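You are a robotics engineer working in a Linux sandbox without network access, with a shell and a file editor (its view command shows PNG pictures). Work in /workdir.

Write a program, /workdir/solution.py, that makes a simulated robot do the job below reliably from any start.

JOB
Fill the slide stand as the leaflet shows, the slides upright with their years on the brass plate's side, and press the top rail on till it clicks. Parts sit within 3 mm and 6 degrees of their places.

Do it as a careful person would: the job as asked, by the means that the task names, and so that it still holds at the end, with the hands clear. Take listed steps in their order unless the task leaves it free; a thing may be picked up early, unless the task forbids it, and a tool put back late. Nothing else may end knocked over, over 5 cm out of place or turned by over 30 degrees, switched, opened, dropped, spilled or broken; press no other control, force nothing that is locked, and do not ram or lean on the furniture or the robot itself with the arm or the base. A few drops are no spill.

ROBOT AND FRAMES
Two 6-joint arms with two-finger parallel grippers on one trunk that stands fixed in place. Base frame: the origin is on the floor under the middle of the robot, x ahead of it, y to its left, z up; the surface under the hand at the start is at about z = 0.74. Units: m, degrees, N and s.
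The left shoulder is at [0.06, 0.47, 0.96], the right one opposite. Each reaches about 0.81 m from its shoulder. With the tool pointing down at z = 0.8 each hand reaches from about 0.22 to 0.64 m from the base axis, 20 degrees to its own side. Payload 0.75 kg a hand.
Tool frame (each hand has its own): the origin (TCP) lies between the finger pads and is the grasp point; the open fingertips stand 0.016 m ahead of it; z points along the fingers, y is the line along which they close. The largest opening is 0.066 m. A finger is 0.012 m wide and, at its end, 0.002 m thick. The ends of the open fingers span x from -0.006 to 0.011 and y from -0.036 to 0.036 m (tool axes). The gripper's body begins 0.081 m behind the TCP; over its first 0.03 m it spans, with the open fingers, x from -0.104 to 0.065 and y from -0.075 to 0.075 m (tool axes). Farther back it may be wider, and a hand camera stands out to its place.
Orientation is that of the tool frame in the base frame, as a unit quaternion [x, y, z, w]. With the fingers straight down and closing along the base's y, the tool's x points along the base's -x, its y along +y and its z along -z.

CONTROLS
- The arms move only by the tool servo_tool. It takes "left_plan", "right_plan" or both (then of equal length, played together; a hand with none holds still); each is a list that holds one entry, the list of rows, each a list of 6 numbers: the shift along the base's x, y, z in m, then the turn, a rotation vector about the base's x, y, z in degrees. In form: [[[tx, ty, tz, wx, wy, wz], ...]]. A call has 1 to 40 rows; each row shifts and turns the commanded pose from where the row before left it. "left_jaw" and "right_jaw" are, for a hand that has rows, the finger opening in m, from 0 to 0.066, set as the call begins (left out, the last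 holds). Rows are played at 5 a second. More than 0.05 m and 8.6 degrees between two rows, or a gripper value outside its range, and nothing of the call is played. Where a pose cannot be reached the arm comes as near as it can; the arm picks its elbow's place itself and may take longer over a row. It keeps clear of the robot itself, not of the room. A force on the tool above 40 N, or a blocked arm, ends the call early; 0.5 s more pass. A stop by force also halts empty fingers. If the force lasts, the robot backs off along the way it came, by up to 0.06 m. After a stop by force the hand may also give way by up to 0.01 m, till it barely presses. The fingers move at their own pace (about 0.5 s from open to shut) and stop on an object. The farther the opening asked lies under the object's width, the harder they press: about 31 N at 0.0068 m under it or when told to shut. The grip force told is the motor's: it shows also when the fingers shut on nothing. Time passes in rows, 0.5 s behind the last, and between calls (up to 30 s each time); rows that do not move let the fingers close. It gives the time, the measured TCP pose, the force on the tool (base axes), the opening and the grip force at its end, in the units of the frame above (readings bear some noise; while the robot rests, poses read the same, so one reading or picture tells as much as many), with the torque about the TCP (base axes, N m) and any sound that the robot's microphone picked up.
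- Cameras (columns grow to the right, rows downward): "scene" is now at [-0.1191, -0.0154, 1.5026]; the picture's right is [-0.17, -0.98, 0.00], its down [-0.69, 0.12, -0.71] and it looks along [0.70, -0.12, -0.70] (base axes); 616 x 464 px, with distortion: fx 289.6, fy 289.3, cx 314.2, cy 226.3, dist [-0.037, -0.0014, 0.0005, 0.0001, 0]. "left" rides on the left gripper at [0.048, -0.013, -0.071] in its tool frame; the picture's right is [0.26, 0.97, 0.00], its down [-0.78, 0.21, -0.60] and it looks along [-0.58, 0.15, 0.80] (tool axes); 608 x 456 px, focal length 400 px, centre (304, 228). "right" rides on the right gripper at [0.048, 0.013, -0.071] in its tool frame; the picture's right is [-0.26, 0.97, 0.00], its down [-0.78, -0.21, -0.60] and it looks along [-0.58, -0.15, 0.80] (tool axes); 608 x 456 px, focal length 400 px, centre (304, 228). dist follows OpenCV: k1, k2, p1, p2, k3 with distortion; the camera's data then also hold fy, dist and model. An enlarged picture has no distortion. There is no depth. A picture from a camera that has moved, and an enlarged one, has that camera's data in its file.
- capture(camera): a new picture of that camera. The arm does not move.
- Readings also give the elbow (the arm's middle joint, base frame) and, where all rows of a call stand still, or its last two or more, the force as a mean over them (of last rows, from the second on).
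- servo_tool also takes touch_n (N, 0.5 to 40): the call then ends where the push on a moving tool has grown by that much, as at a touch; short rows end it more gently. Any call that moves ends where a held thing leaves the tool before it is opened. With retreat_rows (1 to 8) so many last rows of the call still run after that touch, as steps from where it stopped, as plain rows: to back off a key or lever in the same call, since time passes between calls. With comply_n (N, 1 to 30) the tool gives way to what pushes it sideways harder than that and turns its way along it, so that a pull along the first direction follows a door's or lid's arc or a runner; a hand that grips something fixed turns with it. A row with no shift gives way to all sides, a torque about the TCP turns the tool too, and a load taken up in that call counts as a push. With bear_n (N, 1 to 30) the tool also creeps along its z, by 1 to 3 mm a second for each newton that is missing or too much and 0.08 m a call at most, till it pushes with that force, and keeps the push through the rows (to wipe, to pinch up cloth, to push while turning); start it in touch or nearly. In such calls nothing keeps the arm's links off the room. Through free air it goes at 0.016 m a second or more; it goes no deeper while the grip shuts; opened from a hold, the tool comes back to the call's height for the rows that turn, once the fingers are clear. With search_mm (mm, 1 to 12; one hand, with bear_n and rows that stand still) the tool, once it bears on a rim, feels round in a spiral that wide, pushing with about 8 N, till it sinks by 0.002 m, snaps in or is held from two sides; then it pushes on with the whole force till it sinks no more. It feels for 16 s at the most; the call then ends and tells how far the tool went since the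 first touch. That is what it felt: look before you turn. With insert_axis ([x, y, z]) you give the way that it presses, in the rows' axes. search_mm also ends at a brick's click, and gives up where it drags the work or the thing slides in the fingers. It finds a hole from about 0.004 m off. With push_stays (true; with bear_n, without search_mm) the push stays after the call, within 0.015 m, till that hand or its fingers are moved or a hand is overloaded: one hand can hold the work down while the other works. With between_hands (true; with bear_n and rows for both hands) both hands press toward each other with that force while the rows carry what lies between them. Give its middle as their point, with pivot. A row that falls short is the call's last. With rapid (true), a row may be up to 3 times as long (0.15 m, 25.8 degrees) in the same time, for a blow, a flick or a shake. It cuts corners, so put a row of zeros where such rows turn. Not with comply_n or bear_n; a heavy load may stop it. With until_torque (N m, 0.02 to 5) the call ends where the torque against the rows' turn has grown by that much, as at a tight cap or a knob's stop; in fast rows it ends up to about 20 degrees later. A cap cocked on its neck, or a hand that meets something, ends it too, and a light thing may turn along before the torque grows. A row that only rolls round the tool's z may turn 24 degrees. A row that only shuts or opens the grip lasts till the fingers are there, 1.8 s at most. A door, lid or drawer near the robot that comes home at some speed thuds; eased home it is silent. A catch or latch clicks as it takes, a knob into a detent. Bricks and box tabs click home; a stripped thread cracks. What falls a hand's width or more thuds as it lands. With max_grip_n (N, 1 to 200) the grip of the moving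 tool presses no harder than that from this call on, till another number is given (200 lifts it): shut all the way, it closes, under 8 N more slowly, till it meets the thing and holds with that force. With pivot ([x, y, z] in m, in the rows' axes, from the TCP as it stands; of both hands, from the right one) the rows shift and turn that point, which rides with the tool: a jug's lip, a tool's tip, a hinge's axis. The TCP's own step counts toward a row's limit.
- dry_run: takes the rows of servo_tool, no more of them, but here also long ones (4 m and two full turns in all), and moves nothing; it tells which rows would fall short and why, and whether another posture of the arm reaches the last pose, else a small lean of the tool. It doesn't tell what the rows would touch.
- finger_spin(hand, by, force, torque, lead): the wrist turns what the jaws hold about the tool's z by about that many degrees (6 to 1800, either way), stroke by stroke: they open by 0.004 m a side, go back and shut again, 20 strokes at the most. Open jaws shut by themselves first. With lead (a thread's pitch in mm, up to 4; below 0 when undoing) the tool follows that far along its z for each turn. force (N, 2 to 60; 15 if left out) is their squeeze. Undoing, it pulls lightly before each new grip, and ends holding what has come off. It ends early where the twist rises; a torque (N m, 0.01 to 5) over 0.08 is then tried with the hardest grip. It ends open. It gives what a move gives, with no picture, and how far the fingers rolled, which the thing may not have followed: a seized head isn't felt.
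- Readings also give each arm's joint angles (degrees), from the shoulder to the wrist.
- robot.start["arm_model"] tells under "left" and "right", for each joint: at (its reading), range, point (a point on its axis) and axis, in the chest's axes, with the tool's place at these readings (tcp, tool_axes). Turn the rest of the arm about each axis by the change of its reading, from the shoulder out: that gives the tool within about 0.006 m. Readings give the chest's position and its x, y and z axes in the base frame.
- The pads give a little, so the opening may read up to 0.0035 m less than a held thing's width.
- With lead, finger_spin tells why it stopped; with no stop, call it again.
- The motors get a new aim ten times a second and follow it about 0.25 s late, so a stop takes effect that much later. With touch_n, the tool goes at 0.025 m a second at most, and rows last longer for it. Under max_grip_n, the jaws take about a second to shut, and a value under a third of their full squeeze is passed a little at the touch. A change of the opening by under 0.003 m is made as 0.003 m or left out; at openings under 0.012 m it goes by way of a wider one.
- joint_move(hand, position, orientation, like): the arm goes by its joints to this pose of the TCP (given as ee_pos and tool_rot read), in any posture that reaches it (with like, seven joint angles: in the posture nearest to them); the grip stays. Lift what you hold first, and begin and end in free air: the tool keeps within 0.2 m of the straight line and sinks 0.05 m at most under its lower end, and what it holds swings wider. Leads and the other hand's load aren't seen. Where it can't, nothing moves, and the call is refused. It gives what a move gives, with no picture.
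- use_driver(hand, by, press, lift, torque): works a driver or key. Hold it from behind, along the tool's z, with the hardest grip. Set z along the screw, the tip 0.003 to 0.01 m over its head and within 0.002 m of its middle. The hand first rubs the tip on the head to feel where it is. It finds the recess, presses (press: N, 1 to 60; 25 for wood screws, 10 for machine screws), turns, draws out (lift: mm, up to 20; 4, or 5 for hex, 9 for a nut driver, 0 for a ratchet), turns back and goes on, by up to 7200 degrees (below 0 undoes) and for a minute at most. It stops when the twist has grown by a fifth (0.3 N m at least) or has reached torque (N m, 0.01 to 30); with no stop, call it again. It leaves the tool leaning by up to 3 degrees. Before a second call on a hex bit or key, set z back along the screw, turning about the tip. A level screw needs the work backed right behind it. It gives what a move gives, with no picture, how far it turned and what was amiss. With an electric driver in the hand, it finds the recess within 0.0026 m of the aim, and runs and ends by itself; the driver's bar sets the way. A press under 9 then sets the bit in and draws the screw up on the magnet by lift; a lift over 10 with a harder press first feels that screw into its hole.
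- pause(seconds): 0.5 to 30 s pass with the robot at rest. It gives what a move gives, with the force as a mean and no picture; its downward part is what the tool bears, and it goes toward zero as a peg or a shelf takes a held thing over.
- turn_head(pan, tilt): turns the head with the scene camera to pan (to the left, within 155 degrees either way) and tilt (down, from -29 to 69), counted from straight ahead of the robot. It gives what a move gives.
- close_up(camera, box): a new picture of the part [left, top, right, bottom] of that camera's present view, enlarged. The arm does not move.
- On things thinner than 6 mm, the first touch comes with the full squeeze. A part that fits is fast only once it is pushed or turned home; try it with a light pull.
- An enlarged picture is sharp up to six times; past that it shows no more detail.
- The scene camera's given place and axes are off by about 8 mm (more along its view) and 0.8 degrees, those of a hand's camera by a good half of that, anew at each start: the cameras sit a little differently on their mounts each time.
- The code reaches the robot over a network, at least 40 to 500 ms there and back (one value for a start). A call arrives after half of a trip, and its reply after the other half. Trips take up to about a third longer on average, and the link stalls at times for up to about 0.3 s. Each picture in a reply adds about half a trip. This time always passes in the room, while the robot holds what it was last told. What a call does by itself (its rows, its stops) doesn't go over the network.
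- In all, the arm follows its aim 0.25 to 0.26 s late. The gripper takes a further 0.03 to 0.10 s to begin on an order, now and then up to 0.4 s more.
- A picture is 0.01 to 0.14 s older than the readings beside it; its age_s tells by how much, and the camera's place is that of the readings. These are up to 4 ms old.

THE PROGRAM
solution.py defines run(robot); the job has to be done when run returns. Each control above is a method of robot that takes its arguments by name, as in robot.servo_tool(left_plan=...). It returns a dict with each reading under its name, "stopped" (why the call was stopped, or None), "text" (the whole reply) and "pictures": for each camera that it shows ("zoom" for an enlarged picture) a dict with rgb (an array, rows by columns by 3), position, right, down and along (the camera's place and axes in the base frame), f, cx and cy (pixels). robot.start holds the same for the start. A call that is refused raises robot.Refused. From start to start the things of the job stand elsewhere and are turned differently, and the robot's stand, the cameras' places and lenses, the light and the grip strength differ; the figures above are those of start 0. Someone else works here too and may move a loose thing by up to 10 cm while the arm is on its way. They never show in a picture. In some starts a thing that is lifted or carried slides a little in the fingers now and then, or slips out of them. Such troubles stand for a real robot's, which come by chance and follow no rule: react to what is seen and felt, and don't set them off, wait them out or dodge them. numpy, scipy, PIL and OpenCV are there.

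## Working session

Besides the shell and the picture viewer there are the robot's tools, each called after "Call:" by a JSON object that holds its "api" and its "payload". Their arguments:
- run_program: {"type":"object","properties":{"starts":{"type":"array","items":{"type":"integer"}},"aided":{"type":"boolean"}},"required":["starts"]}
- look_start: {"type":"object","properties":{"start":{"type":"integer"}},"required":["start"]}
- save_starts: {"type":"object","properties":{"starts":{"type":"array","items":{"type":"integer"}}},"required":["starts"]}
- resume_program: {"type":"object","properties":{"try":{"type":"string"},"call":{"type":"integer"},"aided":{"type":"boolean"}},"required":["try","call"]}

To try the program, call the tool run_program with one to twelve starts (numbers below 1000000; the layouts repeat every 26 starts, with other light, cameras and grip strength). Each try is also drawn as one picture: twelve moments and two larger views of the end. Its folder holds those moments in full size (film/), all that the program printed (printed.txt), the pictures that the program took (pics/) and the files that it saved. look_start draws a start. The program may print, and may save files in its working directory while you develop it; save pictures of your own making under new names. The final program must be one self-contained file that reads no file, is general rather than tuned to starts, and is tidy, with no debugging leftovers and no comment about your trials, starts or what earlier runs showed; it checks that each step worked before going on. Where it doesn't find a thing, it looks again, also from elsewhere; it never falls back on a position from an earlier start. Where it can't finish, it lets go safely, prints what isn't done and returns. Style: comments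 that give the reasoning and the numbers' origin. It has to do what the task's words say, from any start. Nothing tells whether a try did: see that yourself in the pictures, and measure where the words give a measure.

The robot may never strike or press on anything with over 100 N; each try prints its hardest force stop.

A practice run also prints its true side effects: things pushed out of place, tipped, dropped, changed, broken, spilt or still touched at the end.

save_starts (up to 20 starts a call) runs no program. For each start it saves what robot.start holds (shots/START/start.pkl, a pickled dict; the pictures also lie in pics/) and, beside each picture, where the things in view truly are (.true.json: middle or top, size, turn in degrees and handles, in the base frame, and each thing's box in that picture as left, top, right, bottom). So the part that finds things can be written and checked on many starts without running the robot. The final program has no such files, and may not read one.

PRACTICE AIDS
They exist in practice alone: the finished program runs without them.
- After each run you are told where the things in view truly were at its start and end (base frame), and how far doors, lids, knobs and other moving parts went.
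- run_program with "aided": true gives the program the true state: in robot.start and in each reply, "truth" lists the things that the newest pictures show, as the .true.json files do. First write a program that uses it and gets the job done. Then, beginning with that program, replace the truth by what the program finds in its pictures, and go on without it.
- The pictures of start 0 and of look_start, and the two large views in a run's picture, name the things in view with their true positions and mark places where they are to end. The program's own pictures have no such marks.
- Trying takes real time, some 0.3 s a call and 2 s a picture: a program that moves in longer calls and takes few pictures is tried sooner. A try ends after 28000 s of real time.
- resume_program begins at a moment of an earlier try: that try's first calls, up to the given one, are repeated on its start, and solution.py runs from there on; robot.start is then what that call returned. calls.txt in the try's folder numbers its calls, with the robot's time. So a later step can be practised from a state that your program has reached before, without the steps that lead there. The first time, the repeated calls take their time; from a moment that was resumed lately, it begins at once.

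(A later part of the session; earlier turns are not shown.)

```bash
cd /workdir; cat src/b_vis.py
```

```text
class Thing:
    """Something on the table or in a hand, and where it is believed to be."""

    def __init__(self, name, parts, T, bulk=()):
        self.name, self.parts, self.T = name, parts, T
        self.bulk = bulk        # boxes to keep the hands out of: half length, half width, height


# --------------------------------------------------------------------------------------
# Seeing: the outline of a model is laid over the picture and pulled onto its edges
# --------------------------------------------------------------------------------------
# Hue of each frame as (log R/G, log B/G) against the white table, from enlarged pictures.
HUE = {"red": (0.95, -0.15), "yellow": (0.22, -1.35), "blue": (-0.35, 0.5),
       "green": (-0.5, -0.45), "purple": (0.32, 0.55), "white": (0.0, 0.0)}
WOOD_HUES = ((0.22, -0.36), (0.5, -0.42))       # the holders and the stand's base


def colour_cast(rgb):
    """The camera's hue for white, from a picture whose brighter half is mostly table."""
    log = np.log(rgb.reshape(-1, 3)[::7] + 6.0)
    light = log.mean(1)
    bright = log[light >= np.percentile(light, 60)]
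    return np.median(bright - bright[:, 1:2], axis=0)


class View:
    """One picture, without distortion, and the pose T of its camera."""

    def __init__(self, picture, cast, T=None):
        rgb, self.f = picture["rgb"], picture["f"]
        self.centre = np.array([picture["cx"], picture["cy"]]) - 0.5    # in array indices
        if picture.get("dist") is not None:
            K = np.array([[self.f, 0, picture["cx"]], [0, picture["fy"], picture["cy"]], [0, 0, 1]])
            square = K.copy()
            square[1, 1] = self.f
            rgb = cv2.undistort(rgb, K, np.asarray(picture["dist"], float), None, square)
        self.T = camera_pose(picture) if T is None else T
        self.size = np.array(rgb.shape[1::-1])
        self.rgb = cv2.GaussianBlur(rgb.astype(np.float32), (0, 0), 0.7)
        log = np.log(cv2.GaussianBlur(self.rgb, (0, 0), 0.7) + 6) - cast.astype(np.float32)
        self.light = log.mean(2)
        self.hue = log[..., [0, 2]] - log[..., 1:2]
        self.free = np.ones(rgb.shape[:2], np.uint8)                    # 0 where hidden
        self.likeness_of, self.edges_of = {}, {}

    def project(self, points):
        c = carry(inv(self.T), points)
        return c[..., :2] / np.maximum(c[..., 2:], 1e-3) * self.f + self.centre

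    def rays(self, pixels):
        flat = (np.asarray(pixels, float) - self.centre) / self.f
        return np.concatenate([flat, np.ones_like(flat[..., :1])], -1) @ self.T[:3, :3].T

    def hide(self, thing, margin=4):
        """Rules out the pixels that a thing in front of all others covers."""
        for part in thing.parts:
            hull = cv2.convexHull(self.project(carry(thing.T, part.corners)).clip(-9e3, 9e3).astype(np.int32))
            cv2.fillConvexPoly(self.free, hull, 0)
            cv2.polylines(self.free, [hull], True, 0, 2 * margin)
        self.edges_of = {}

    def at(self, image, pixels):
        """The image's values at pixels (any shape, ending in column, row)."""
        p = np.asarray(pixels, np.float32).reshape(len(pixels), -1, 2)
        out = cv2.remap(image, p[..., 0], p[..., 1], cv2.INTER_LINEAR, borderMode=cv2.BORDER_REPLICATE)
        return out.reshape(np.shape(pixels)[:-1] + image.shape[2:])

    def shows(self, pixels):
        inside = ((pixels > 3) & (pixels < self.size - 4)).all(-1)
        p = np.where(inside[..., None], pixels, 0).round().astype(int)
        return inside & (self.free[p[..., 1], p[..., 0]] > 0)

    def likeness(self, stuff):
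        """An image that is higher on that stuff than around it, by 1 or more at a clear edge."""
        if stuff not in self.likeness_of:
            if stuff in ("black", "finger"):
                image = -self.light / 0.35 - norm(self.hue, axis=2) / 0.4
            elif stuff == "wood":
                image = (self.hue[..., 0] - self.hue[..., 1]) / 0.25
            else:
                image = -np.minimum(norm(self.hue - np.float32(HUE[stuff]), axis=2), 0.7) / 0.25
                if stuff == "white":
                    image = image + self.light / 0.7
            self.likeness_of[stuff] = image.astype(np.float32)
        return self.likeness_of[stuff]

    def edge_map(self, stuff, direction):
        """At a third of the size: how much each place speaks for (up to 0.65) or against
        (-0.35) an outline of that stuff which faces in one of 16 directions; 0 if hidden."""
        if (stuff, direction) not in self.edges_of:
            w, h = self.size // 3
            small = cv2.resize(self.likeness(stuff)[:3 * h, :3 * w], (w, h), interpolation=cv2.INTER_AREA)
            gx, gy = (cv2.Sobel(small, -1, a, 1 - a) / 4 for a in (1, 0))
            steep = np.hypot(gx, gy) + 1e-6
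            angle = direction * np.pi / 8
            facing = np.clip(-(gx * np.cos(angle) + gy * np.sin(angle)) / steep, 0, 1).astype(np.float32)
            free = cv2.erode(self.free, np.ones((5, 5)))[1:3 * h:3, 1:3 * w:3]
            votes = cv2.GaussianBlur(cv2.dilate(np.minimum(steep, 1) * facing ** 8 * free, None), (3, 3), 0)
            self.edges_of[stuff, direction] = np.pad((votes - 0.35) * free, 2 * SEARCH).astype(np.float32)
        return self.edges_of[stuff, direction]


SEARCH = 45     # thirds of pixels: 7 degrees and 15 mm at 0.15 m make some 130 pixels at worst


def camera_pose(picture):
    axes = np.array([picture["right"], picture["down"], picture["along"]], float).T
    return pose(Rotation.from_matrix(axes).as_matrix(), picture["position"])


def first_hit(view, things, rays):
    """Per ray from the camera: how many ray lengths to the first part, and that part's stuff."""
    best, stuff = np.full(len(rays), np.inf), np.full(len(rays), "", "U8")
    for thing in things:
        back = inv(thing.T)
        origin, local = carry(back, view.T[:3, 3]), rays @ back[:3, :3].T
        for part in thing.parts:
            t = part.hit(origin, local)
            stuff[t < best] = part.stuff
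            best = np.minimum(best, t)
    return best, stuff


def outline(view, things, others=(), step=5.0, border=0):
    """Points on the visible outline of things, every few pixels: their places, the picture
    directions that lead out of the thing there, and their stuff."""
    places, normals, stuffs = [np.zeros((0, 3))], [np.zeros((0, 2))], []
    for thing in things:
        to_camera = inv(view.T) @ thing.T
        eye = inv(to_camera)[:3, 3]
        for part in thing.parts:
            front = part.planes[:, :3] @ eye + part.planes[:, 3] > 0
            corners = carry(to_camera, part.corners)
            for a, b, f, g in part.edges[front[part.edges[:, 2]] != front[part.edges[:, 3]]]:
                A, B = sorted((corners[a], corners[b]), key=lambda c: c[2])
                if B[2] < 0.031:
                    continue
                if A[2] < 0.03:
                    A = A + (B - A) * (0.03 - A[2]) / (B[2] - A[2])
                run = (B[:2] / B[2] - A[:2] / A[2]) * view.f
                n = min(int(norm(run) / step + 0.3), 400)
                if n:
                    s = (np.arange(n)[:, None] + 0.5) / n
                    places.append(A + (B - A) * s * A[2] / (s * A[2] + (1 - s) * B[2]))
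                    across = np.cross(A, B)
                    out = -np.sign(across @ corners.mean(0)) * across[:2] / norm(across[:2])
                    normals.append(np.tile(out, (n, 1)))
                    stuffs += [part.stuff] * n
    places, normals, stuffs = carry(view.T, np.vstack(places)), np.vstack(normals), np.array(stuffs, "U8")
    pixels = view.project(places)
    keep = ((pixels > -border) & (pixels < view.size + border)).all(1)
    places, normals, stuffs, pixels = places[keep], normals[keep], stuffs[keep], pixels[keep]
    scene, rays = [*things, *others], places - view.T[:3, 3]
    keep = first_hit(view, scene, rays)[0] > 1 - 0.0005 / norm(rays, axis=1)
    for beside in (1, 3):       # black on black, or wood on wood, makes no edge
        keep &= first_hit(view, scene, view.rays(pixels + beside * normals))[1] != stuffs
    return places[keep], normals[keep], stuffs[keep]


def edge_offsets(view, pixels, normals, stuffs, reach):
    """How many pixels along its normal the best edge lies from each point (nan for none)."""
    s = np.arange(-reach - 2, reach + 2.1, 0.5)
    line = pixels[:, None] + s[:, None] * normals[:, None]
    along = normals[:, None, ::-1] * [1.5, -1.5]
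    colour = sum(view.at(view.rgb, line + k * along) for k in (-1, 0, 1)) / 3
    step = norm(colour[:, 4:] - colour[:, :-4], axis=2)
    drop = np.zeros_like(step)
    for stuff in set(stuffs):
        like = view.at(view.likeness(stuff), line[stuffs == stuff])
        drop[stuffs == stuff] = like[:, :-4] - like[:, 4:]
    drop[stuffs == "white"] = np.maximum(drop[stuffs == "white"], 0.2)      # may be darker than the table
    s, line = s[2:-2], line[:, 2:-2]
    merit = np.minimum(drop, 1.5) * np.exp(-0.5 * (s / reach) ** 2) * (step > 6) * (drop > 0.12) * view.shows(line)
    merit[:, 1:-1] *= (step[:, 1:-1] >= step[:, 2:]) & (step[:, 1:-1] >= step[:, :-2])
    k = merit[:, 1:-1].argmax(1) + 1
    a, b, c = (step[np.arange(len(k)), k + i] for i in (-1, 0, 1))
    offset = s[k] + 0.25 * (a - c) / np.minimum(a - 2 * b + c, -1e-6)       # top of the parabola
    return np.where(merit[np.arange(len(k)), k] > 0, offset, np.nan)


class Fit:
    """A rigid motion that brings things onto their edges in one or more views. The motion is
    reckoned in `frame`, where `sigma` says how far each of its six parts is expected to go."""

    def __init__(self, views, things, others, frame, sigma, start=np.zeros(6)):
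        self.views, self.things, self.others = views, things, others
        self.frame, self.sigma, self.d = frame, sigma, np.array(start)
        self.points = self.agree = 0
        self.information = np.diag(sigma ** -2.0)

    @property
    def motion(self):
        return self.frame @ nudge(np.eye(4), self.d) @ inv(self.frame)

    @property
    def share(self):
        return self.agree / max(self.points, 1)

    @property
    def score(self):
        return self.agree - 0.4 * self.points - 1.5 * np.sum((self.d / self.sigma) ** 2)

    def good(self, share=0.5, points=30):
        return self.share >= share and self.agree >= points

    def refine(self, reaches=(6, 4, 3, 2, 2)):
        for reach in reaches:
            moved = [Thing(t.name, t.parts, self.motion @ t.T) for t in self.things]
            rows, offsets, self.points = [np.zeros((0, 6))], [np.zeros(0)], 0
            for view in self.views:
                places, normals, stuffs = outline(view, moved, self.others)
                pixels = view.project(places)
                shown = view.shows(pixels)
                if shown.any():
                    places, normals, pixels = places[shown], normals[shown], pixels[shown]
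                    offsets.append(edge_offsets(view, pixels, normals, stuffs[shown], reach))
                    # pixels along the normal per metre of shift, and per radian of turn
                    depth = carry(inv(view.T), places)[:, 2:]
                    pull = np.c_[normals * view.f, -np.sum(normals * (pixels - view.centre), 1)] / depth
                    pull = pull @ view.T[:3, :3].T @ self.frame[:3, :3]
                    rows.append(np.c_[pull, np.cross(carry(inv(self.frame), places) - self.d[:3], pull)])
                    self.points += len(places)
            J, r = np.vstack(rows), np.concatenate(offsets)
            J, r = J[np.isfinite(r)], r[np.isfinite(r)]
            step = np.zeros(6)
            for width in (reach, reach / 2, reach / 3, reach / 4):      # stray edges count less and less
                weight = 1 / (1 + ((r - J @ step) / width) ** 2) ** 2 / (reach / 2) ** 2
                self.information = J.T @ (J * weight[:, None]) + np.diag(self.sigma ** -2.0)
                step = np.linalg.solve(self.information, J.T @ (weight * r) - self.d / self.sigma ** 2)
            self.d = gap(nudge(nudge(np.eye(4), self.d), step), np.eye(4))
            self.agree = int(np.sum(np.abs(r - J @ step) < 1.0))
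        return self


def fit_near(views, things, others, frame, sigma):
    return Fit(views, things, others, frame, sigma).refine()


def fit_wide(view, things, others, frame, sigma, guesses=60):
    """Like fit_near, for things that may be far from where they are expected: outlines for
    many likely motions are slid over the picture, and the best matches are refined."""
    tried = [Fit([view], things, others, frame, sigma)]
    places, normals, stuffs = outline(view, things, others, step=7.0, border=60)
    if len(places) > 5:
        pick = np.linspace(0, len(places) - 1, min(len(places), 170)).astype(int)
        places, normals, stuffs = places[pick], normals[pick], stuffs[pick]
        maps = [view.edge_map(s, int(round(np.arctan2(n[1], n[0]) * 8 / np.pi)) % 16) for s, n in zip(stuffs, normals)]
        near = view.shows(view.project(places))
        middle = places[near if near.sum() > 5 else slice(None)].mean(0)

        def seen(d, points):
            return view.project(carry(frame @ nudge(np.eye(4), d) @ inv(frame), points))

        # The likeliest motion for a given shift of the middle in the picture.
        J = np.array([seen(1e-4 * e, middle) - seen(np.zeros(6), middle) for e in np.eye(6)]).T * 1e4
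        scatter = inv(J * sigma ** 2 @ J.T + np.eye(2))
        explain = (J * sigma ** 2).T @ scatter
        slid = 3.0 * (np.indices((2 * SEARCH + 1,) * 2)[::-1].transpose(1, 2, 0) - SEARCH)
        unlikely = np.einsum("yxi,ij,yxj->yx", slid, scatter, slid)
        limit = np.array(maps[0].shape[::-1]) - 2 * SEARCH - 1
        rng, found = np.random.default_rng(0), []
        for k in range(guesses):
            # Later guesses stay close to the best ones so far.
            around = sorted(found, key=lambda f: -f[0])[k % 4][1] if k >= guesses // 2 else np.zeros(6)
            d = rng.normal(size=6) * sigma * (0 if k == 0 else 0.5 if k >= guesses // 2 else 1)
            d = around + d - explain @ (J @ d)
            cells = ((seen(d, places) - 1) / 3).round().astype(int) + SEARCH
            votes = -0.7 * np.einsum("yxi,ij,yxj->yx", slid + J @ d, scatter, slid + J @ d) if k else -0.7 * unlikely
            for image, (x, y) in zip(maps, cells):
                if 0 <= x <= limit[0] and 0 <= y <= limit[1]:
                    votes = votes + image[y:y + 2 * SEARCH + 1, x:x + 2 * SEARCH + 1]
            best = np.unravel_index(votes.argmax(), votes.shape)
            found.append((votes[best], d + explain @ slid[best]))
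        for _, d in sorted(found, key=lambda f: -f[0]):
            if len(tried) < 5 and all(np.abs(seen(d, places) - seen(t.d, places)).max() > 9 for t in tried[1:]):
                tried.append(Fit([view], things, others, frame, sigma, d))
    return max((fit.refine((10, 7, 4, 3)) for fit in tried), key=lambda fit: fit.score).refine((3, 2, 2))


def fit_either(view, things, others, frame, near, far):
    """The near fit if it is convincing, else the better of it and the wide one."""
    fit = fit_near([view], things, others, frame, near)
    return fit if fit.good(0.78) else max(fit, fit_wide(view, things, others, frame, far), key=lambda f: f.score)
```

```bash
cd /workdir; cat src/c_arm.py
```

```text
# --------------------------------------------------------------------------------------
# The arms
# --------------------------------------------------------------------------------------
SHOULDER = {"left": np.array([0.06, 0.47, 0.96]), "right": np.array([0.06, -0.47, 0.96])}
UPPER_ARM, FOREARM, HAND = 0.3058, 0.3, 0.2     # from the arm model in robot.start
UPPER_ARM_BEND = 11.2                           # degrees; the elbow stands ahead of the upper arm
STRETCH = 0.6                                   # shoulder to wrist, with the arm all but straight
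# The joints' ranges; the wrist stays 15 degrees bent, as it would flip over when straight.
LIMITS = np.array([[-170, -90, 0, -100, 15, -175], [170, 70, 160, 100, 126, 175]])
OPEN = 0.066
CLEAR = 0.965       # TCP height at which a hanging slide passes the posts (0.872) with 4 cm to spare


class Trouble(Exception):
    """A step did not work out; the text says how."""


def posture(side, T):
    """Shoulder-to-wrist distance and the six joint angles (elbow up) for tool poses."""
    wrist = T[..., :3, 3] - HAND * T[..., :3, 2] - SHOULDER[side]
    stretch, (x, y, z) = norm(wrist, axis=-1), np.moveaxis(wrist, -1, 0)
    waist, slope = np.arctan2(y, x), np.arctan2(np.hypot(x, y), z)
    upper, fore = (np.arccos(np.clip((a * a + stretch ** 2 - b * b) / (2 * a * stretch), -1, 1))
                   for a, b in ((UPPER_ARM, FOREARM), (FOREARM, UPPER_ARM)))
    shoulder, pitch = slope - upper - np.radians(UPPER_ARM_BEND), slope + fore
    along = np.stack([np.cos(waist) * np.sin(pitch), np.sin(waist) * np.sin(pitch), np.cos(pitch)], -1)
    across = np.stack([-np.sin(waist), np.cos(waist), 0 * waist], -1)
    M = np.stack([np.cross(across, along), across, along], -2) @ T[..., :3, :3]     # tool in forearm axes
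    return stretch, np.degrees([waist, shoulder, pitch - shoulder, np.arctan2(M[..., 1, 2], M[..., 0, 2]),
                                np.arccos(np.clip(M[..., 2, 2], -1, 1)), np.arctan2(M[..., 2, 1], -M[..., 2, 0])])


def tool_pose(side, q):
    """The tool pose for six joint angles."""
    return (shift(*SHOULDER[side]) @ turn("z", q[0]) @ turn("y", q[1] + UPPER_ARM_BEND) @ shift(z=UPPER_ARM)
            @ turn("y", q[2] - UPPER_ARM_BEND) @ shift(z=FOREARM)
            @ turn("z", q[3]) @ turn("y", q[4]) @ turn("z", q[5]) @ shift(z=HAND))


def slack(side, T):
    """How far (m) a pose is inside the arm's range; a degree counts as 3 mm."""
    stretch, q = posture(side, T)
    degrees = np.minimum(q.T - LIMITS[0], LIMITS[1] - q.T).T.min(0)
    return np.minimum(STRETCH - stretch, 0.003 * degrees)


def joints(side, T):
    """The joint angles for T, or for a pose near it that is within the arm's range."""
    wrist = T[:3, 3] - HAND * T[:3, 2] - SHOULDER[side]
    excess = max(1 - np.sqrt((STRETCH - 0.008) ** 2 - wrist[2] ** 2) / norm(wrist[:2]), 0)
    return np.clip(posture(side, shift(*-excess * wrist[:2]) @ T)[1], LIMITS[0] + 2, LIMITS[1] - 2)


def route(side, A, B, step, degrees=7.5):
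    """Poses along the straight way from A to B; the wrist rolls the way round that is open."""
    axis = np.cross(A[:3, 2], B[:3, 2])
    tilt = axis * np.arctan2(norm(axis), A[:3, 2] @ B[:3, 2]) / max(norm(axis), 1e-9)
    roll = yaw_of(inv(nudge(A, np.r_[0, 0, 0, tilt])) @ B)
    roll += 360 * round((posture(side, B)[1][5] - posture(side, A)[1][5] - roll) / 360)
    d = np.r_[B[:3, 3] - A[:3, 3], tilt]
    n = int(np.ceil(max(norm(d[:3]) / step, np.hypot(np.degrees(norm(tilt)), roll) / degrees, 0.1)))
    return [nudge(A, d * s) @ turn("z", roll * s) for s in np.arange(1, n + 1) / n]


def at_height(T, z):
    return shift(z=z - T[2, 3]) @ T


def swing(side, A, B):
    """Poses from A to B by even steps of the joints, which unlike the straight way never leave
    the arm's range. None is lower than both ends."""
    a, b, d = joints(side, A), joints(side, B), gap(B, A)
    n = int(max(norm(d[:3]) / 0.038, np.degrees(norm(d[3:])) / 7.5, np.abs(b - a).max() / 8)) + 1
    poses = [tool_pose(side, q) for q in np.linspace(a, b, n + 1)[1:]]
    return [at_height(T, max(T[2, 3], min(A[2, 3], B[2, 3]))) for T in poses]


class Link:
    """The robot and its newest readings."""

    def __init__(self, robot):
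        self.robot, self.now = robot, robot.start

    def call(self, control, **arguments):
        reply = getattr(self.robot, control)(**arguments)
        if "left_ee_pos" in reply:
            self.now = reply
        return reply


class Arm:
    """One arm. Three poses of its tool are kept apart: the commanded one, the one the motors
    read (joint friction lies between the two), and the true one, which only the camera shows.
    All targets given to the methods are true poses."""

    def __init__(self, link, side):
        self.link, self.side = link, side
        self.sense = np.zeros(6)                            # which way each joint last moved
        self.resume()
        self.errors = []                                    # (reading, true pose less reading)
        self.load, self.held = None, None                   # what it carries, and its pose in the hand
        picture = link.now["pictures"][side]
        self.mount = inv(self.read) @ camera_pose(picture)
        self.cast = colour_cast(picture["rgb"])
        self.home = pose(DOWN, (0.28, 0.44 * np.sign(SHOULDER[side][1]), 1.06))

    def reading(self, name):
        return self.link.now[f"{self.side}_{name}"]

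    @property
    def read(self):
        return pose(Rotation.from_quat(self.reading("tool_rot")).as_matrix(), self.reading("ee_pos"))

    def error(self, T):
        """True pose less reading near T, from the looks taken so far: near and recent ones
        count most. Unseen errors are taken to be zero."""
        total, weights = np.zeros(6), 1e-5
        for age, (where, error) in enumerate(reversed(self.errors)):
            d = gap(T, nudge(where, error))
            weight = 0.7 ** min(age, 6) / (0.03 + norm(d[:3]) / 0.05 + norm(d[3:]) / 0.4) ** 3
            total, weights = total + weight * error, weights + weight
        return total / weights

    @property
    def true(self):
        if self.errors and np.array_equal(self.errors[-1][0], self.read):
            return nudge(*self.errors[-1])
        return nudge(self.read, self.error(nudge(self.read, self.error(self.read))))

    def learn(self, true):
        self.errors = [e for e in self.errors if not np.array_equal(e[0], self.read)]
        self.errors.append((self.read, gap(true, self.read)))

    def to_reading(self, T):
        return nudge(T, -self.error(T))

    def slack(self, T):
        """As slack(), for true poses that lie close together."""
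        error = self.error(np.reshape(T, (-1, 4, 4))[0])
        read = np.array(T)
        read[..., :3, :3] = Rotation.from_rotvec(-error[3:]).as_matrix() @ read[..., :3, :3]
        read[..., :3, 3] -= error[:3]
        return slack(self.side, read)

    def lead(self, q):
        """The command at which the joints come to rest at q. Each stops short on the side it
        came from; the shoulder's friction and sag grow with the arm's reach. (Degrees, measured
        by stepping the joints to and fro.)"""
        reach = UPPER_ARM * np.sin(np.radians(q[1] + UPPER_ARM_BEND)) + FOREARM * np.sin(np.radians(q[1] + q[2]))
        friction = np.array([0.1, 0.15 + 1.35 * reach, 0.45, 0.18, 0.25, 0.1])
        return tool_pose(self.side, q + friction * self.sense + [0, 1.3 - 3.7 * reach, 0.15, 0, -0.9, 0])

    def play(self, readings, jaw=None, touching=False, **options):
        """Leads the tool through these poses, as they are to be read; without any it holds still.
        A stop that was not asked for is trouble."""
        rows, q = [], posture(self.side, self.aim)[1]
        for k, T in enumerate(readings):
            before, q = q, joints(self.side, T)
            self.sense = np.clip(self.sense + (q - before) / 0.1, -1, 1)
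            # A first row takes up the friction, so that all joints set off together.
            for command in [self.lead(before)] * (k == 0) + [self.lead(q)]:
                d = gap(command, self.command)
                n = int(max(norm(d[:3]) / 0.049, np.degrees(norm(d[3:])) / 8.5)) + 1
                rows += [[*(d[:3] / n).tolist(), *np.degrees(d[3:] / n).tolist()]] * n
                self.command = command
        if jaw is not None:
            options[self.side + "_jaw"] = float(jaw)
        rows = rows or [[0.0] * 6] * 3
        for first in range(0, len(rows), 40):
            reply = self.link.call("servo_tool", **{self.side + "_plan": [rows[first:first + 40]]}, **options)
            if reply["stopped"]:
                self.resume()
                if "touch_n" in options:
                    return reply
                raise Trouble(f"the {self.side} arm was stopped: {reply['stopped']}")
            if "out of reach" in reply["text"]:     # the robot has then cut the command short
                self.resume()
                if norm(gap(self.read, tool_pose(self.side, q)) / spread(25, 10)) > 1:
                    raise Trouble(f"the {self.side} arm fell short of its aim")
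                return reply
        if touching:
            self.aim = readings[-1] if readings else self.aim
        elif readings:      # a third of each miss is noise, which must not be chased
            self.aim = self.read
            self.command = nudge(self.command, 0.7 * gap(self.lead(posture(self.side, self.aim)[1]), self.command))
        return reply

    def resume(self):
        """Takes the command to be where the tool stands."""
        self.aim = self.read
        self.command = self.lead(posture(self.side, self.aim)[1])

    def grip(self, jaw, **options):
        self.play([], jaw, **options)
        return self.reading("width")

    def glide(self, *targets, step=0.035, **options):
        poses = [self.aim]
        for T in targets:
            poses += route(self.side, poses[-1], self.to_reading(T), step)
        return self.play(poses[1:], **options)

    def move_by(self, x=0.0, y=0.0, z=0.0, step=0.01, **options):
        return self.play(route(self.side, self.aim, shift(x, y, z) @ self.aim, step), **options)

    def travel(self, target, **options):
        """Up to the clear height, across, and down to the target."""
        target = self.to_reading(target)
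        up, over = (at_height(T, max(T[2, 3], CLEAR)) for T in (self.aim, target))
        self.play(route(self.side, self.aim, up, 0.035) + swing(self.side, up, over)
                  + route(self.side, over, target, 0.035), **options)

    def relax(self):
        """Brings the command to where the tool stands, so that it neither pushes nor pulls."""
        self.aim, self.sense = self.read, np.zeros(6)
        self.play([self.aim], touching=True)

    def park(self):
        if norm(self.read[:3, 3] - self.home[:3, 3]) > 0.04:
            try:
                self.travel(self.home)
            except Trouble:
                if self.read[2, 3] > CLEAR - 0.03:      # in free air the robot may find its own way
                    self.link.call("joint_move", hand=self.side, position=self.home[:3, 3].tolist(),
                                   orientation=Rotation.from_matrix(DOWN).as_quat().tolist())
                    self.resume()
                raise

    def settle(self, target, within=0.001, **options):
        """Moves slowly to the target, and again while the reading is off it."""
        wanted = self.to_reading(target)
        for _ in range(3):
            self.play(route(self.side, self.aim, wanted, 0.012), **options)
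            miss = gap(wanted, self.read)
            if norm(miss[:2]) < within and abs(miss[2]) < 2 * within:
                break
        return miss

    def fingers(self, tool):
        return Thing("fingers", finger_parts(self.reading("width")), tool)

    def look(self):
        picture = self.link.call("capture", camera=self.side)["pictures"][self.side]
        view = View(picture, self.cast, self.true @ self.mount)
        view.hide(self.fingers(self.true))
        return view

    def find_mount(self):
        """The camera sits up to 12 mm off its given place; the fingers' outline shows where."""
        view = self.look()
        view.T, view.free[:] = self.mount, 1
        fingers, sigma = [self.fingers(np.eye(4))], spread([4, 4, 7], 0.25)
        fits = [fit_wide(view, fingers, [], self.mount, sigma)]
        fits += [Fit([view], fingers, [], self.mount, sigma, [0, 0, z, 0, 0, 0]).refine((30, 20, 10, 6, 3, 2))
                 for z in (-0.012, 0, 0.012)]
        fit = max(fits, key=lambda f: f.score)
        if fit.good(0.7):
            self.mount = inv(fit.motion) @ self.mount
        return fit.good(0.7)

    def locate(self, view, things, others=(), mm=7.0, degrees=3.0):
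        """Fits the things in the hand camera's view and learns from that where the hand truly
        is. Returns the fit, or None if the things are not where they should be."""
        tool, sigma = self.true, spread(mm, degrees)
        fit = fit_either(view, things, others, tool, sigma, sigma)
        trace("locate", view, fit)
        if not fit.good():
            return None
        self.learn(inv(fit.motion) @ tool)
        view.T = self.true @ self.mount
        return fit
```

```bash
cd /workdir; cat src/d_plan.py src/e_scene.py
```

```text
# --------------------------------------------------------------------------------------
# Grips (the tool's pose in the frame of the thing), and ways across the table
# --------------------------------------------------------------------------------------
STAND_BULK = [(0.12, 0.045, BASE_TOP), (0.1, 0.011, POST_TOP + RAIL_TOP - RAIL_SKIRT)]
RAIL_BULK = [(0.1, 0.011, RAIL_TOP)]
HOLDER_BULK = [(0.072, 0.06, 0.018), (0.064, 0.037, 0.008 + SIDE)]
# The underside of the gripper's body, as the task gives it.
BODY = np.array([(x, y, -0.081) for x in np.linspace(-0.104, 0.065, 7) for y in np.linspace(-0.075, 0.075, 7)])
# The free table top: its front edge is at x = 0.19, and the leaflet stands behind x = 0.75.
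ROOM = np.array([[0.2, -0.52], [0.74, 0.52]])


def slide_grip(tilt):
    """A slide is taken by its side edges, with the camera on the year's side: from there it
    sees both the slide and the posts. The grip is 29 mm deep, which leaves 21 mm to go into the
    grooves. Tilting towards the camera's side adds reach."""
    return shift(z=0.002) @ turn("x", tilt) @ turn("z", 90) @ pose(DOWN) @ shift(-0.003, 0, -0.011)


def top_grip(x, z, spin, tilt, roll=0):
    """A grip from above with the pads' middle at (x, 0, z). At spin 0 and 180 the jaws close
    across the thing; tilt turns about the line of closing, roll turns that line out of level."""
    return (shift(x, 0, z) @ turn("x", roll) @ turn("z", spin) @ pose(DOWN) @ turn("y", tilt)
            @ shift(-0.003, 0, -0.011))


def top_grips(xs, z, spins, tilts, rolls=(0,)):
    """Grips with their drawbacks: upright ones near the middle guide a thing best."""
    return [(top_grip(x, z + abs(roll) / 3000, spin, tilt, roll), abs(x) / 0.03 + abs(tilt) / 25 + abs(roll) / 4)
            for x, spin, tilt, roll in itertools.product(xs, spins, tilts, rolls)]


TILTS = (0, -15, 15, -30, 30, -45, 45)
POST_GRIPS = top_grips(PITCH * np.array([-1.5, -0.5, 0.5, 1.5]), POST_TOP - 0.022, (0, 90, 180, 270), TILTS)
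RAIL_GRIPS = top_grips((0, -0.04, 0.04, -0.08, 0.08), 0.012, (0, 180), TILTS, (0, -16, 16))
CAPPING_GRIPS = top_grips((0, -0.015, 0.015), 0.009, (0, 180), (0, -10, 10, -20, 20, -30, 30))
CAP = shift(z=POST_TOP - RAIL_SKIRT)    # the rail's place on the stand
CAPPED_GRIPS = [(CAP @ G, cost) for G, cost in top_grips((0, -0.04, 0.04, -0.085, 0.085), 0.009, (0, 180), TILTS)]


def body_clearance(T, things):
    """How far the gripper's body keeps from the table and from things, for tool poses T."""
    points = BODY @ np.swapaxes(T[..., :3, :3], -1, -2) + T[..., None, :3, 3]
    least = points[..., 2].min(-1) - TABLE
    for thing in things:
        local = carry(inv(thing.T), points)
        local[..., :2] = np.abs(local[..., :2])
        for box in thing.bulk:
            least = np.minimum(least, (local - box).max(-1).min(-1))
    return least


class Floor:
    """All the ways in which one thing can lie on the table, in steps of 15 mm and 7.5 degrees,
    and the cheapest way to slide it to each of them."""

    def __init__(self, thing, obstacles, grips, arms):
        self.x, self.y = (p + 0.015 * np.arange(*np.round((ends - p) / 0.015)) for p, ends in zip(thing.T[:2, 3], ROOM.T))
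        self.yaw = yaw_of(thing.T) + 7.5 * np.arange(48)
        self.places = np.stack(np.meshgrid(self.x, self.y, self.yaw, indexing="ij"), -1)
        room = self.room(thing, obstacles)
        in_reach = False
        for wrist in np.unique(np.round([carry(G, [0, 0, -HAND]) for G, _ in grips], 2), axis=0):
            x, y, z = self.where(wrist)
            for sx, sy, sz in (SHOULDER[arm.side] for arm in arms):
                in_reach = in_reach | ((x - sx) ** 2 + (y - sy) ** 2 < 0.585 ** 2 - (z - sz) ** 2)
        index = np.arange(room.size).reshape(room.shape)
        start = index[np.abs(self.x - thing.T[0, 3]).argmin(), np.abs(self.y - thing.T[1, 3]).argmin(), 0]
        passable = (room > 0.001) & in_reach | (index == start)
        passable[[0, -1]] = passable[:, [0, -1]] = False
        # A step costs its length, times a toll that grows steeply near other things.
        toll, edges = 1 + (0.02 / (room.ravel() + 0.001)) ** 2, []
        for step in list(itertools.product((-1, 0, 1), repeat=3))[:13]:
            both = passable & np.roll(passable, step, (0, 1, 2))
            a, b = index[both], np.roll(index, step, (0, 1, 2))[both]
            edges.append((norm(np.multiply(step, [0.015, 0.015, 0.011])) * (toll[a] + toll[b]) / 2, a, b))
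        cost, a, b = map(np.concatenate, zip(*edges))
        graph = coo_matrix((cost, (a, b)), shape=(index.size,) * 2)
        self.cost, self.previous = dijkstra(graph, False, start, return_predecessors=True)

    def where(self, point):
        """x, y and z of a point of the thing, as arrays that broadcast over all places."""
        x, y, z = (on_table(0, 0, self.yaw)[:, :3] @ [*point, 1]).T
        return self.x[:, None, None] + x, self.y[:, None] + y, z

    def room(self, thing, obstacles, pixel=0.002):
        """Per place, the gap between the thing's rim and the obstacles or the table's rim."""
        free = np.zeros(((ROOM[1] - ROOM[0]) / pixel).astype(int)[::-1], np.uint8)
        free[1:-1, 1:-1] = 1
        for other in obstacles:
            corners = carry(other.T, np.array([(1, 1, 0), (1, -1, 0), (-1, -1, 0), (-1, 1, 0)]) * other.bulk[0])
            cv2.fillConvexPoly(free, ((corners[:, :2] - ROOM[0]) / pixel).round().astype(np.int32), 0)
        distance = cv2.distanceTransform(free, cv2.DIST_L2, 5).T * pixel
        (a, b, _), room = thing.bulk[0], np.inf
        for x, y in itertools.product(np.linspace(-a, a, 17), np.linspace(-b, b, 2 + int(b / 0.009))):
            if abs(x) == a or abs(y) == b:
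                cells = zip(self.where((x, y, 0)), ROOM[0], distance.shape)
                room = np.minimum(room, distance[tuple(((p - low) / pixel).round().astype(int).clip(0, n - 1) for p, low, n in cells)])
        return room

    def way(self, penalty):
        """The poses on the way to the place where cost and penalty are least, or None. The
        penalty is a function of poses; the cheapest places are asked first."""
        places = self.places.reshape(-1, 3)
        order = np.argsort(self.cost)[:np.isfinite(self.cost).sum()]
        least, nodes = np.inf, None
        for first in range(0, len(order), 1500):
            batch = order[first:first + 1500]
            if self.cost[batch[0]] < least:
                total = self.cost[batch] + penalty(on_table(*places[batch].T))
                if total.min() < least:
                    least, nodes = total.min(), [batch[total.argmin()]]
        if nodes is None:
            return None
        while self.previous[nodes[-1]] >= 0:
            nodes.append(self.previous[nodes[-1]])
        places = places[nodes[::-1]]
        places[:, 2] = np.degrees(np.unwrap(np.radians(places[:, 2])))
        places[1:-1] = uniform_filter1d(places, 3, axis=0)[1:-1]
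        return on_table(*places.T)


# --------------------------------------------------------------------------------------
# The survey with the head camera
# --------------------------------------------------------------------------------------
FIELD = np.array([[0.1, -0.62], [0.9, 0.62]])   # the part of the table's plane that is searched
CELL = 0.004


def lattice(xs, ys, zs):
    return np.array(list(itertools.product(xs, ys, zs)), float)


def rim(x, y, z):
    """Points round a rectangle with half sizes x and y, 2 cm apart."""
    xs, ys = (np.linspace(-a, a, 2 + int(a / 0.01)) for a in (x, y))
    return np.vstack([lattice(xs, (-y, y), [z]), lattice((-x, x), ys, [z])])


# What is expected at points of each thing: (kind of surface, weight, points).
PATTERN = {
    "stand": [("dark wood", 1, rim(0.11, 0.035, 0.02)), ("wood", -0.5, rim(0.138, 0.063, 0.012)),
              ("black", 0.7, lattice(PITCH * np.array([-1.5, -0.5, 0.5, 1.5]), [0], (0.05, 0.085, 0.12)))],
    "holder": [("bright", 1, rim(0.066, 0.054, 0.014)), ("light wood", 0.7, rim(0.04, 0.012, 0.016)),
               ("wood", -0.8, rim(0.086, 0.074, 0.012))],
    "rail": [("black", 1.2, lattice(np.linspace(-0.094, 0.094, 17), (-0.003, 0.003), [0.012])),
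             ("bare", 0.6, rim(0.116, 0.026, 0.012))],
}


def surfaces(view):
    """Per kind of surface, how much each pixel looks like it (0 to 1). The table is the
    brightest thing on it, so closing the picture's dark spots leaves the light that falls there."""
    span = int(0.17 * view.f)
    shade = cv2.morphologyEx(view.light, cv2.MORPH_CLOSE, np.ones((span, span))) - view.light
    red, blue = np.moveaxis(view.hue, 2, 0)
    wood = np.clip((red - blue - 0.1) / 0.25, 0, 1) * (blue < 0.05)
    reddish = np.clip((red + 0.4 * blue - 0.12) / 0.12, 0, 1)
    black = np.clip((shade - 0.35) / 0.5, 0, 1) * np.clip((0.35 - norm(view.hue, axis=2)) / 0.15, 0, 1)
    vivid = np.clip((norm(view.hue, axis=2) - 0.15) / 0.15, 0, 1)
    return {"wood": wood, "dark wood": wood * reddish, "light wood": wood * (1 - reddish), "black": black,
            "bright": vivid * (1 - 0.6 * wood * reddish),
            "bare": np.clip((0.6 - shade) / 0.3, 0, 1) * (1 - wood)}


def likely_places(view, pattern, count, margin=40):
    """The poses on the table at which a pattern matches best, no two within 11 cm."""
    kinds, (xs, ys) = surfaces(view), (np.arange(*ends, CELL) for ends in FIELD.T)
    layers = []
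    for kind, weight, points in pattern:
        for z in np.unique(points[:, 2]):
            pixels = view.project(np.stack(np.meshgrid(xs, ys, TABLE + z, indexing="ij"), -1)[:, :, 0])
            plan = view.at(kinds[kind].astype(np.float32), pixels) * view.shows(pixels) * weight / len(points)
            layers.append((np.pad(plan, margin), points[points[:, 2] == z]))
    yaws = np.arange(0, 180, 4)
    match = np.zeros((len(yaws), len(xs), len(ys)), np.float32)
    for total, yaw in zip(match, yaws):
        for plan, points in layers:
            for i, j in (carry(turn("z", yaw), points)[:, :2] / CELL).round().astype(int) + margin:
                total += plan[i:i + len(xs), j:j + len(ys)]
    match[:, (xs < 0.22) | (xs > 0.8)] = -9
    places = []
    for _ in range(count):
        k, i, j = np.unravel_index(match.argmax(), match.shape)
        places.append((on_table(xs[i], ys[j], yaws[k]), match[k, i, j]))
        match[:, np.hypot(xs[:, None] - xs[i], ys - ys[j]) < 0.11] = -9
    return places


def fit_on_table(view, things, yaws):
    """The best fit of things, the first of which carries the others, turned by one of the yaws."""
    frame, fits = things[0].T, []
    for yaw in yaws:
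        turned = [Thing(t.name, t.parts, frame @ turn("z", yaw) @ inv(frame) @ t.T) for t in things]
        fits.append(fit_wide(view, turned, [], frame, spread([12, 12, 14], [0.9, 0.9, 7]), 24))
        if fits[-1].good(0.74, 120):
            break
    return max(fits, key=lambda fit: fit.score)


def levelling(eye, poses):
    """The head camera's pose is off by about 8 mm and 0.8 degrees. Things that it sees at these
    poses lie on the table: this motion (a turn about the camera, and a lift) puts them there."""
    points = np.vstack([carry(T, lattice((-0.08, 0.08), (-0.04, 0.04), [0])) for T in poses])
    a, b, _ = np.linalg.lstsq(np.c_[points[:, :2], np.ones(len(points))], points[:, 2], rcond=None)[0]
    motion = shift(*eye) @ nudge(np.eye(4), np.array([0, 0, 0, -b, a, 0])) @ shift(*-eye)
    return shift(z=TABLE - carry(motion, points)[:, 2].mean()) @ motion


def sample(view, image, thing, points, others=()):
    """The image's values at those of a thing's points that nothing hides."""
    points = carry(thing.T, points)
    rays, pixels = points - view.T[:3, 3], view.project(points)
    shown = view.shows(pixels) & (first_hit(view, [thing, *others], rays)[0] > 1 - 0.002 / norm(rays, axis=1))
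    return view.at(image, pixels)[shown]


def frame_points(side):
    """Points on a slide's frame: its top edge, and a 6 mm band round the face on that side."""
    along = np.linspace(-0.022, 0.022, 9)
    return np.vstack([lattice(along, [0], [SIDE / 2]), lattice((-0.022, 0.022), [0.0015 * side], along),
                      lattice(along, [0.0015 * side], (-0.022, 0.023))])


def colour_match(view, T, colour, others):
    """The share of the visible frame of a slide at T that has this colour (nan if it is hidden)."""
    side = np.sign(carry(inv(T), view.T[:3, 3])[1])
    hues = sample(view, view.hue, Thing(colour, SLIDE[colour], T), frame_points(side), others)
    nearest = np.argmin([norm(hues - np.float32(h), axis=1) for h in (HUE[colour], *HUE.values(), *WOOD_HUES)], axis=0)
    return np.mean(nearest == 0) if len(hues) > 5 else np.nan


def plate_side(view, stand, others):
    """+1 if the brass plate is on the stand's -y side as it should be, -1 if it is on the other,
    0 if this view cannot tell. The plate is 80 mm long and less red than the wood beside it."""
    eye = carry(inv(stand.T), view.T[:3, 3])
    side = np.sign(eye[1])
    face = lattice(np.linspace(-0.033, 0.033, 23), [0.0448 * side], (0.008, 0.011, 0.014))
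    beside = np.vstack([face * [0.7, 1, 1] + [x, 0, 0] for x in (-0.075, 0.075)])
    brass, wood = (sample(view, view.hue[..., 0], stand, points, others) for points in (face, beside))
    pixels_high = 0.012 * view.f * (abs(eye[1]) - 0.0448) / norm(eye) ** 2
    if pixels_high < 5 or min(len(brass), len(wood)) < 30:
        return 0
    contrast = np.median(wood) - np.median(brass)
    trace("plate", side, float(pixels_high), float(contrast))
    return -side if contrast > 0.08 else side if contrast < 0.04 else 0


def year_contrast(view, slide):
    """How much the brightness varies on the band of a slide where the year should stand."""
    light = sample(view, view.light, slide, lattice(np.linspace(-0.012, 0.012, 40), [-0.0015], (0.0165, 0.018, 0.0195)))
    return np.ptp(np.percentile(light, (10, 90))) if len(light) > 60 else np.nan


class Head:
    """The head camera, turned to the table."""

    def __init__(self, link):
        self.link = link
        link.call("turn_head", pan=0, tilt=50)
        self.cast = np.zeros(3)
        self.full = View(link.call("capture", camera="scene")["pictures"]["scene"], self.cast)

    def zoom(self, points):
        pixels, size = self.full.project(points), self.full.size
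        half = np.clip(np.max(np.ptp(pixels, axis=0) / size), 1 / 6, 1) * size / 2
        middle = np.clip((pixels.min(0) + pixels.max(0)) / 2, half, size - half)
        box = np.r_[middle - half, middle + half].round().astype(int).tolist()
        return self.link.call("close_up", camera="scene", box=box)["pictures"]["zoom"]

    def overview(self):
        picture = self.zoom(lattice(*ROOM.T, [TABLE]))
        self.cast = colour_cast(picture["rgb"])
        return View(picture, self.cast)

    def find(self, overview, name, parts, count=1):
        """(pose, enlarged view) for that many things of a kind: the likeliest places in the
        overview are enlarged until the model fits."""
        found, corners = [], np.vstack([part.corners for part in parts])
        for T, _ in likely_places(overview, PATTERN[name], count + 2):
            view = View(self.zoom(np.vstack([carry(shift(x, y) @ T, corners)
                                             for x in (-0.025, 0.025) for y in (-0.025, 0.025)])), self.cast)
            fit = fit_on_table(view, [Thing(name, parts, T)], (0, 90, 25, 115, 65, 155) if name == "holder" else (0, 15, -15))
            trace("survey", view, fit)
            if fit.good(0.55, 80):
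                found.append((fit.motion @ fit.things[0].T, view))
            if len(found) == count:
                return found
        raise Trouble(f"the head camera does not find the {name}")
```

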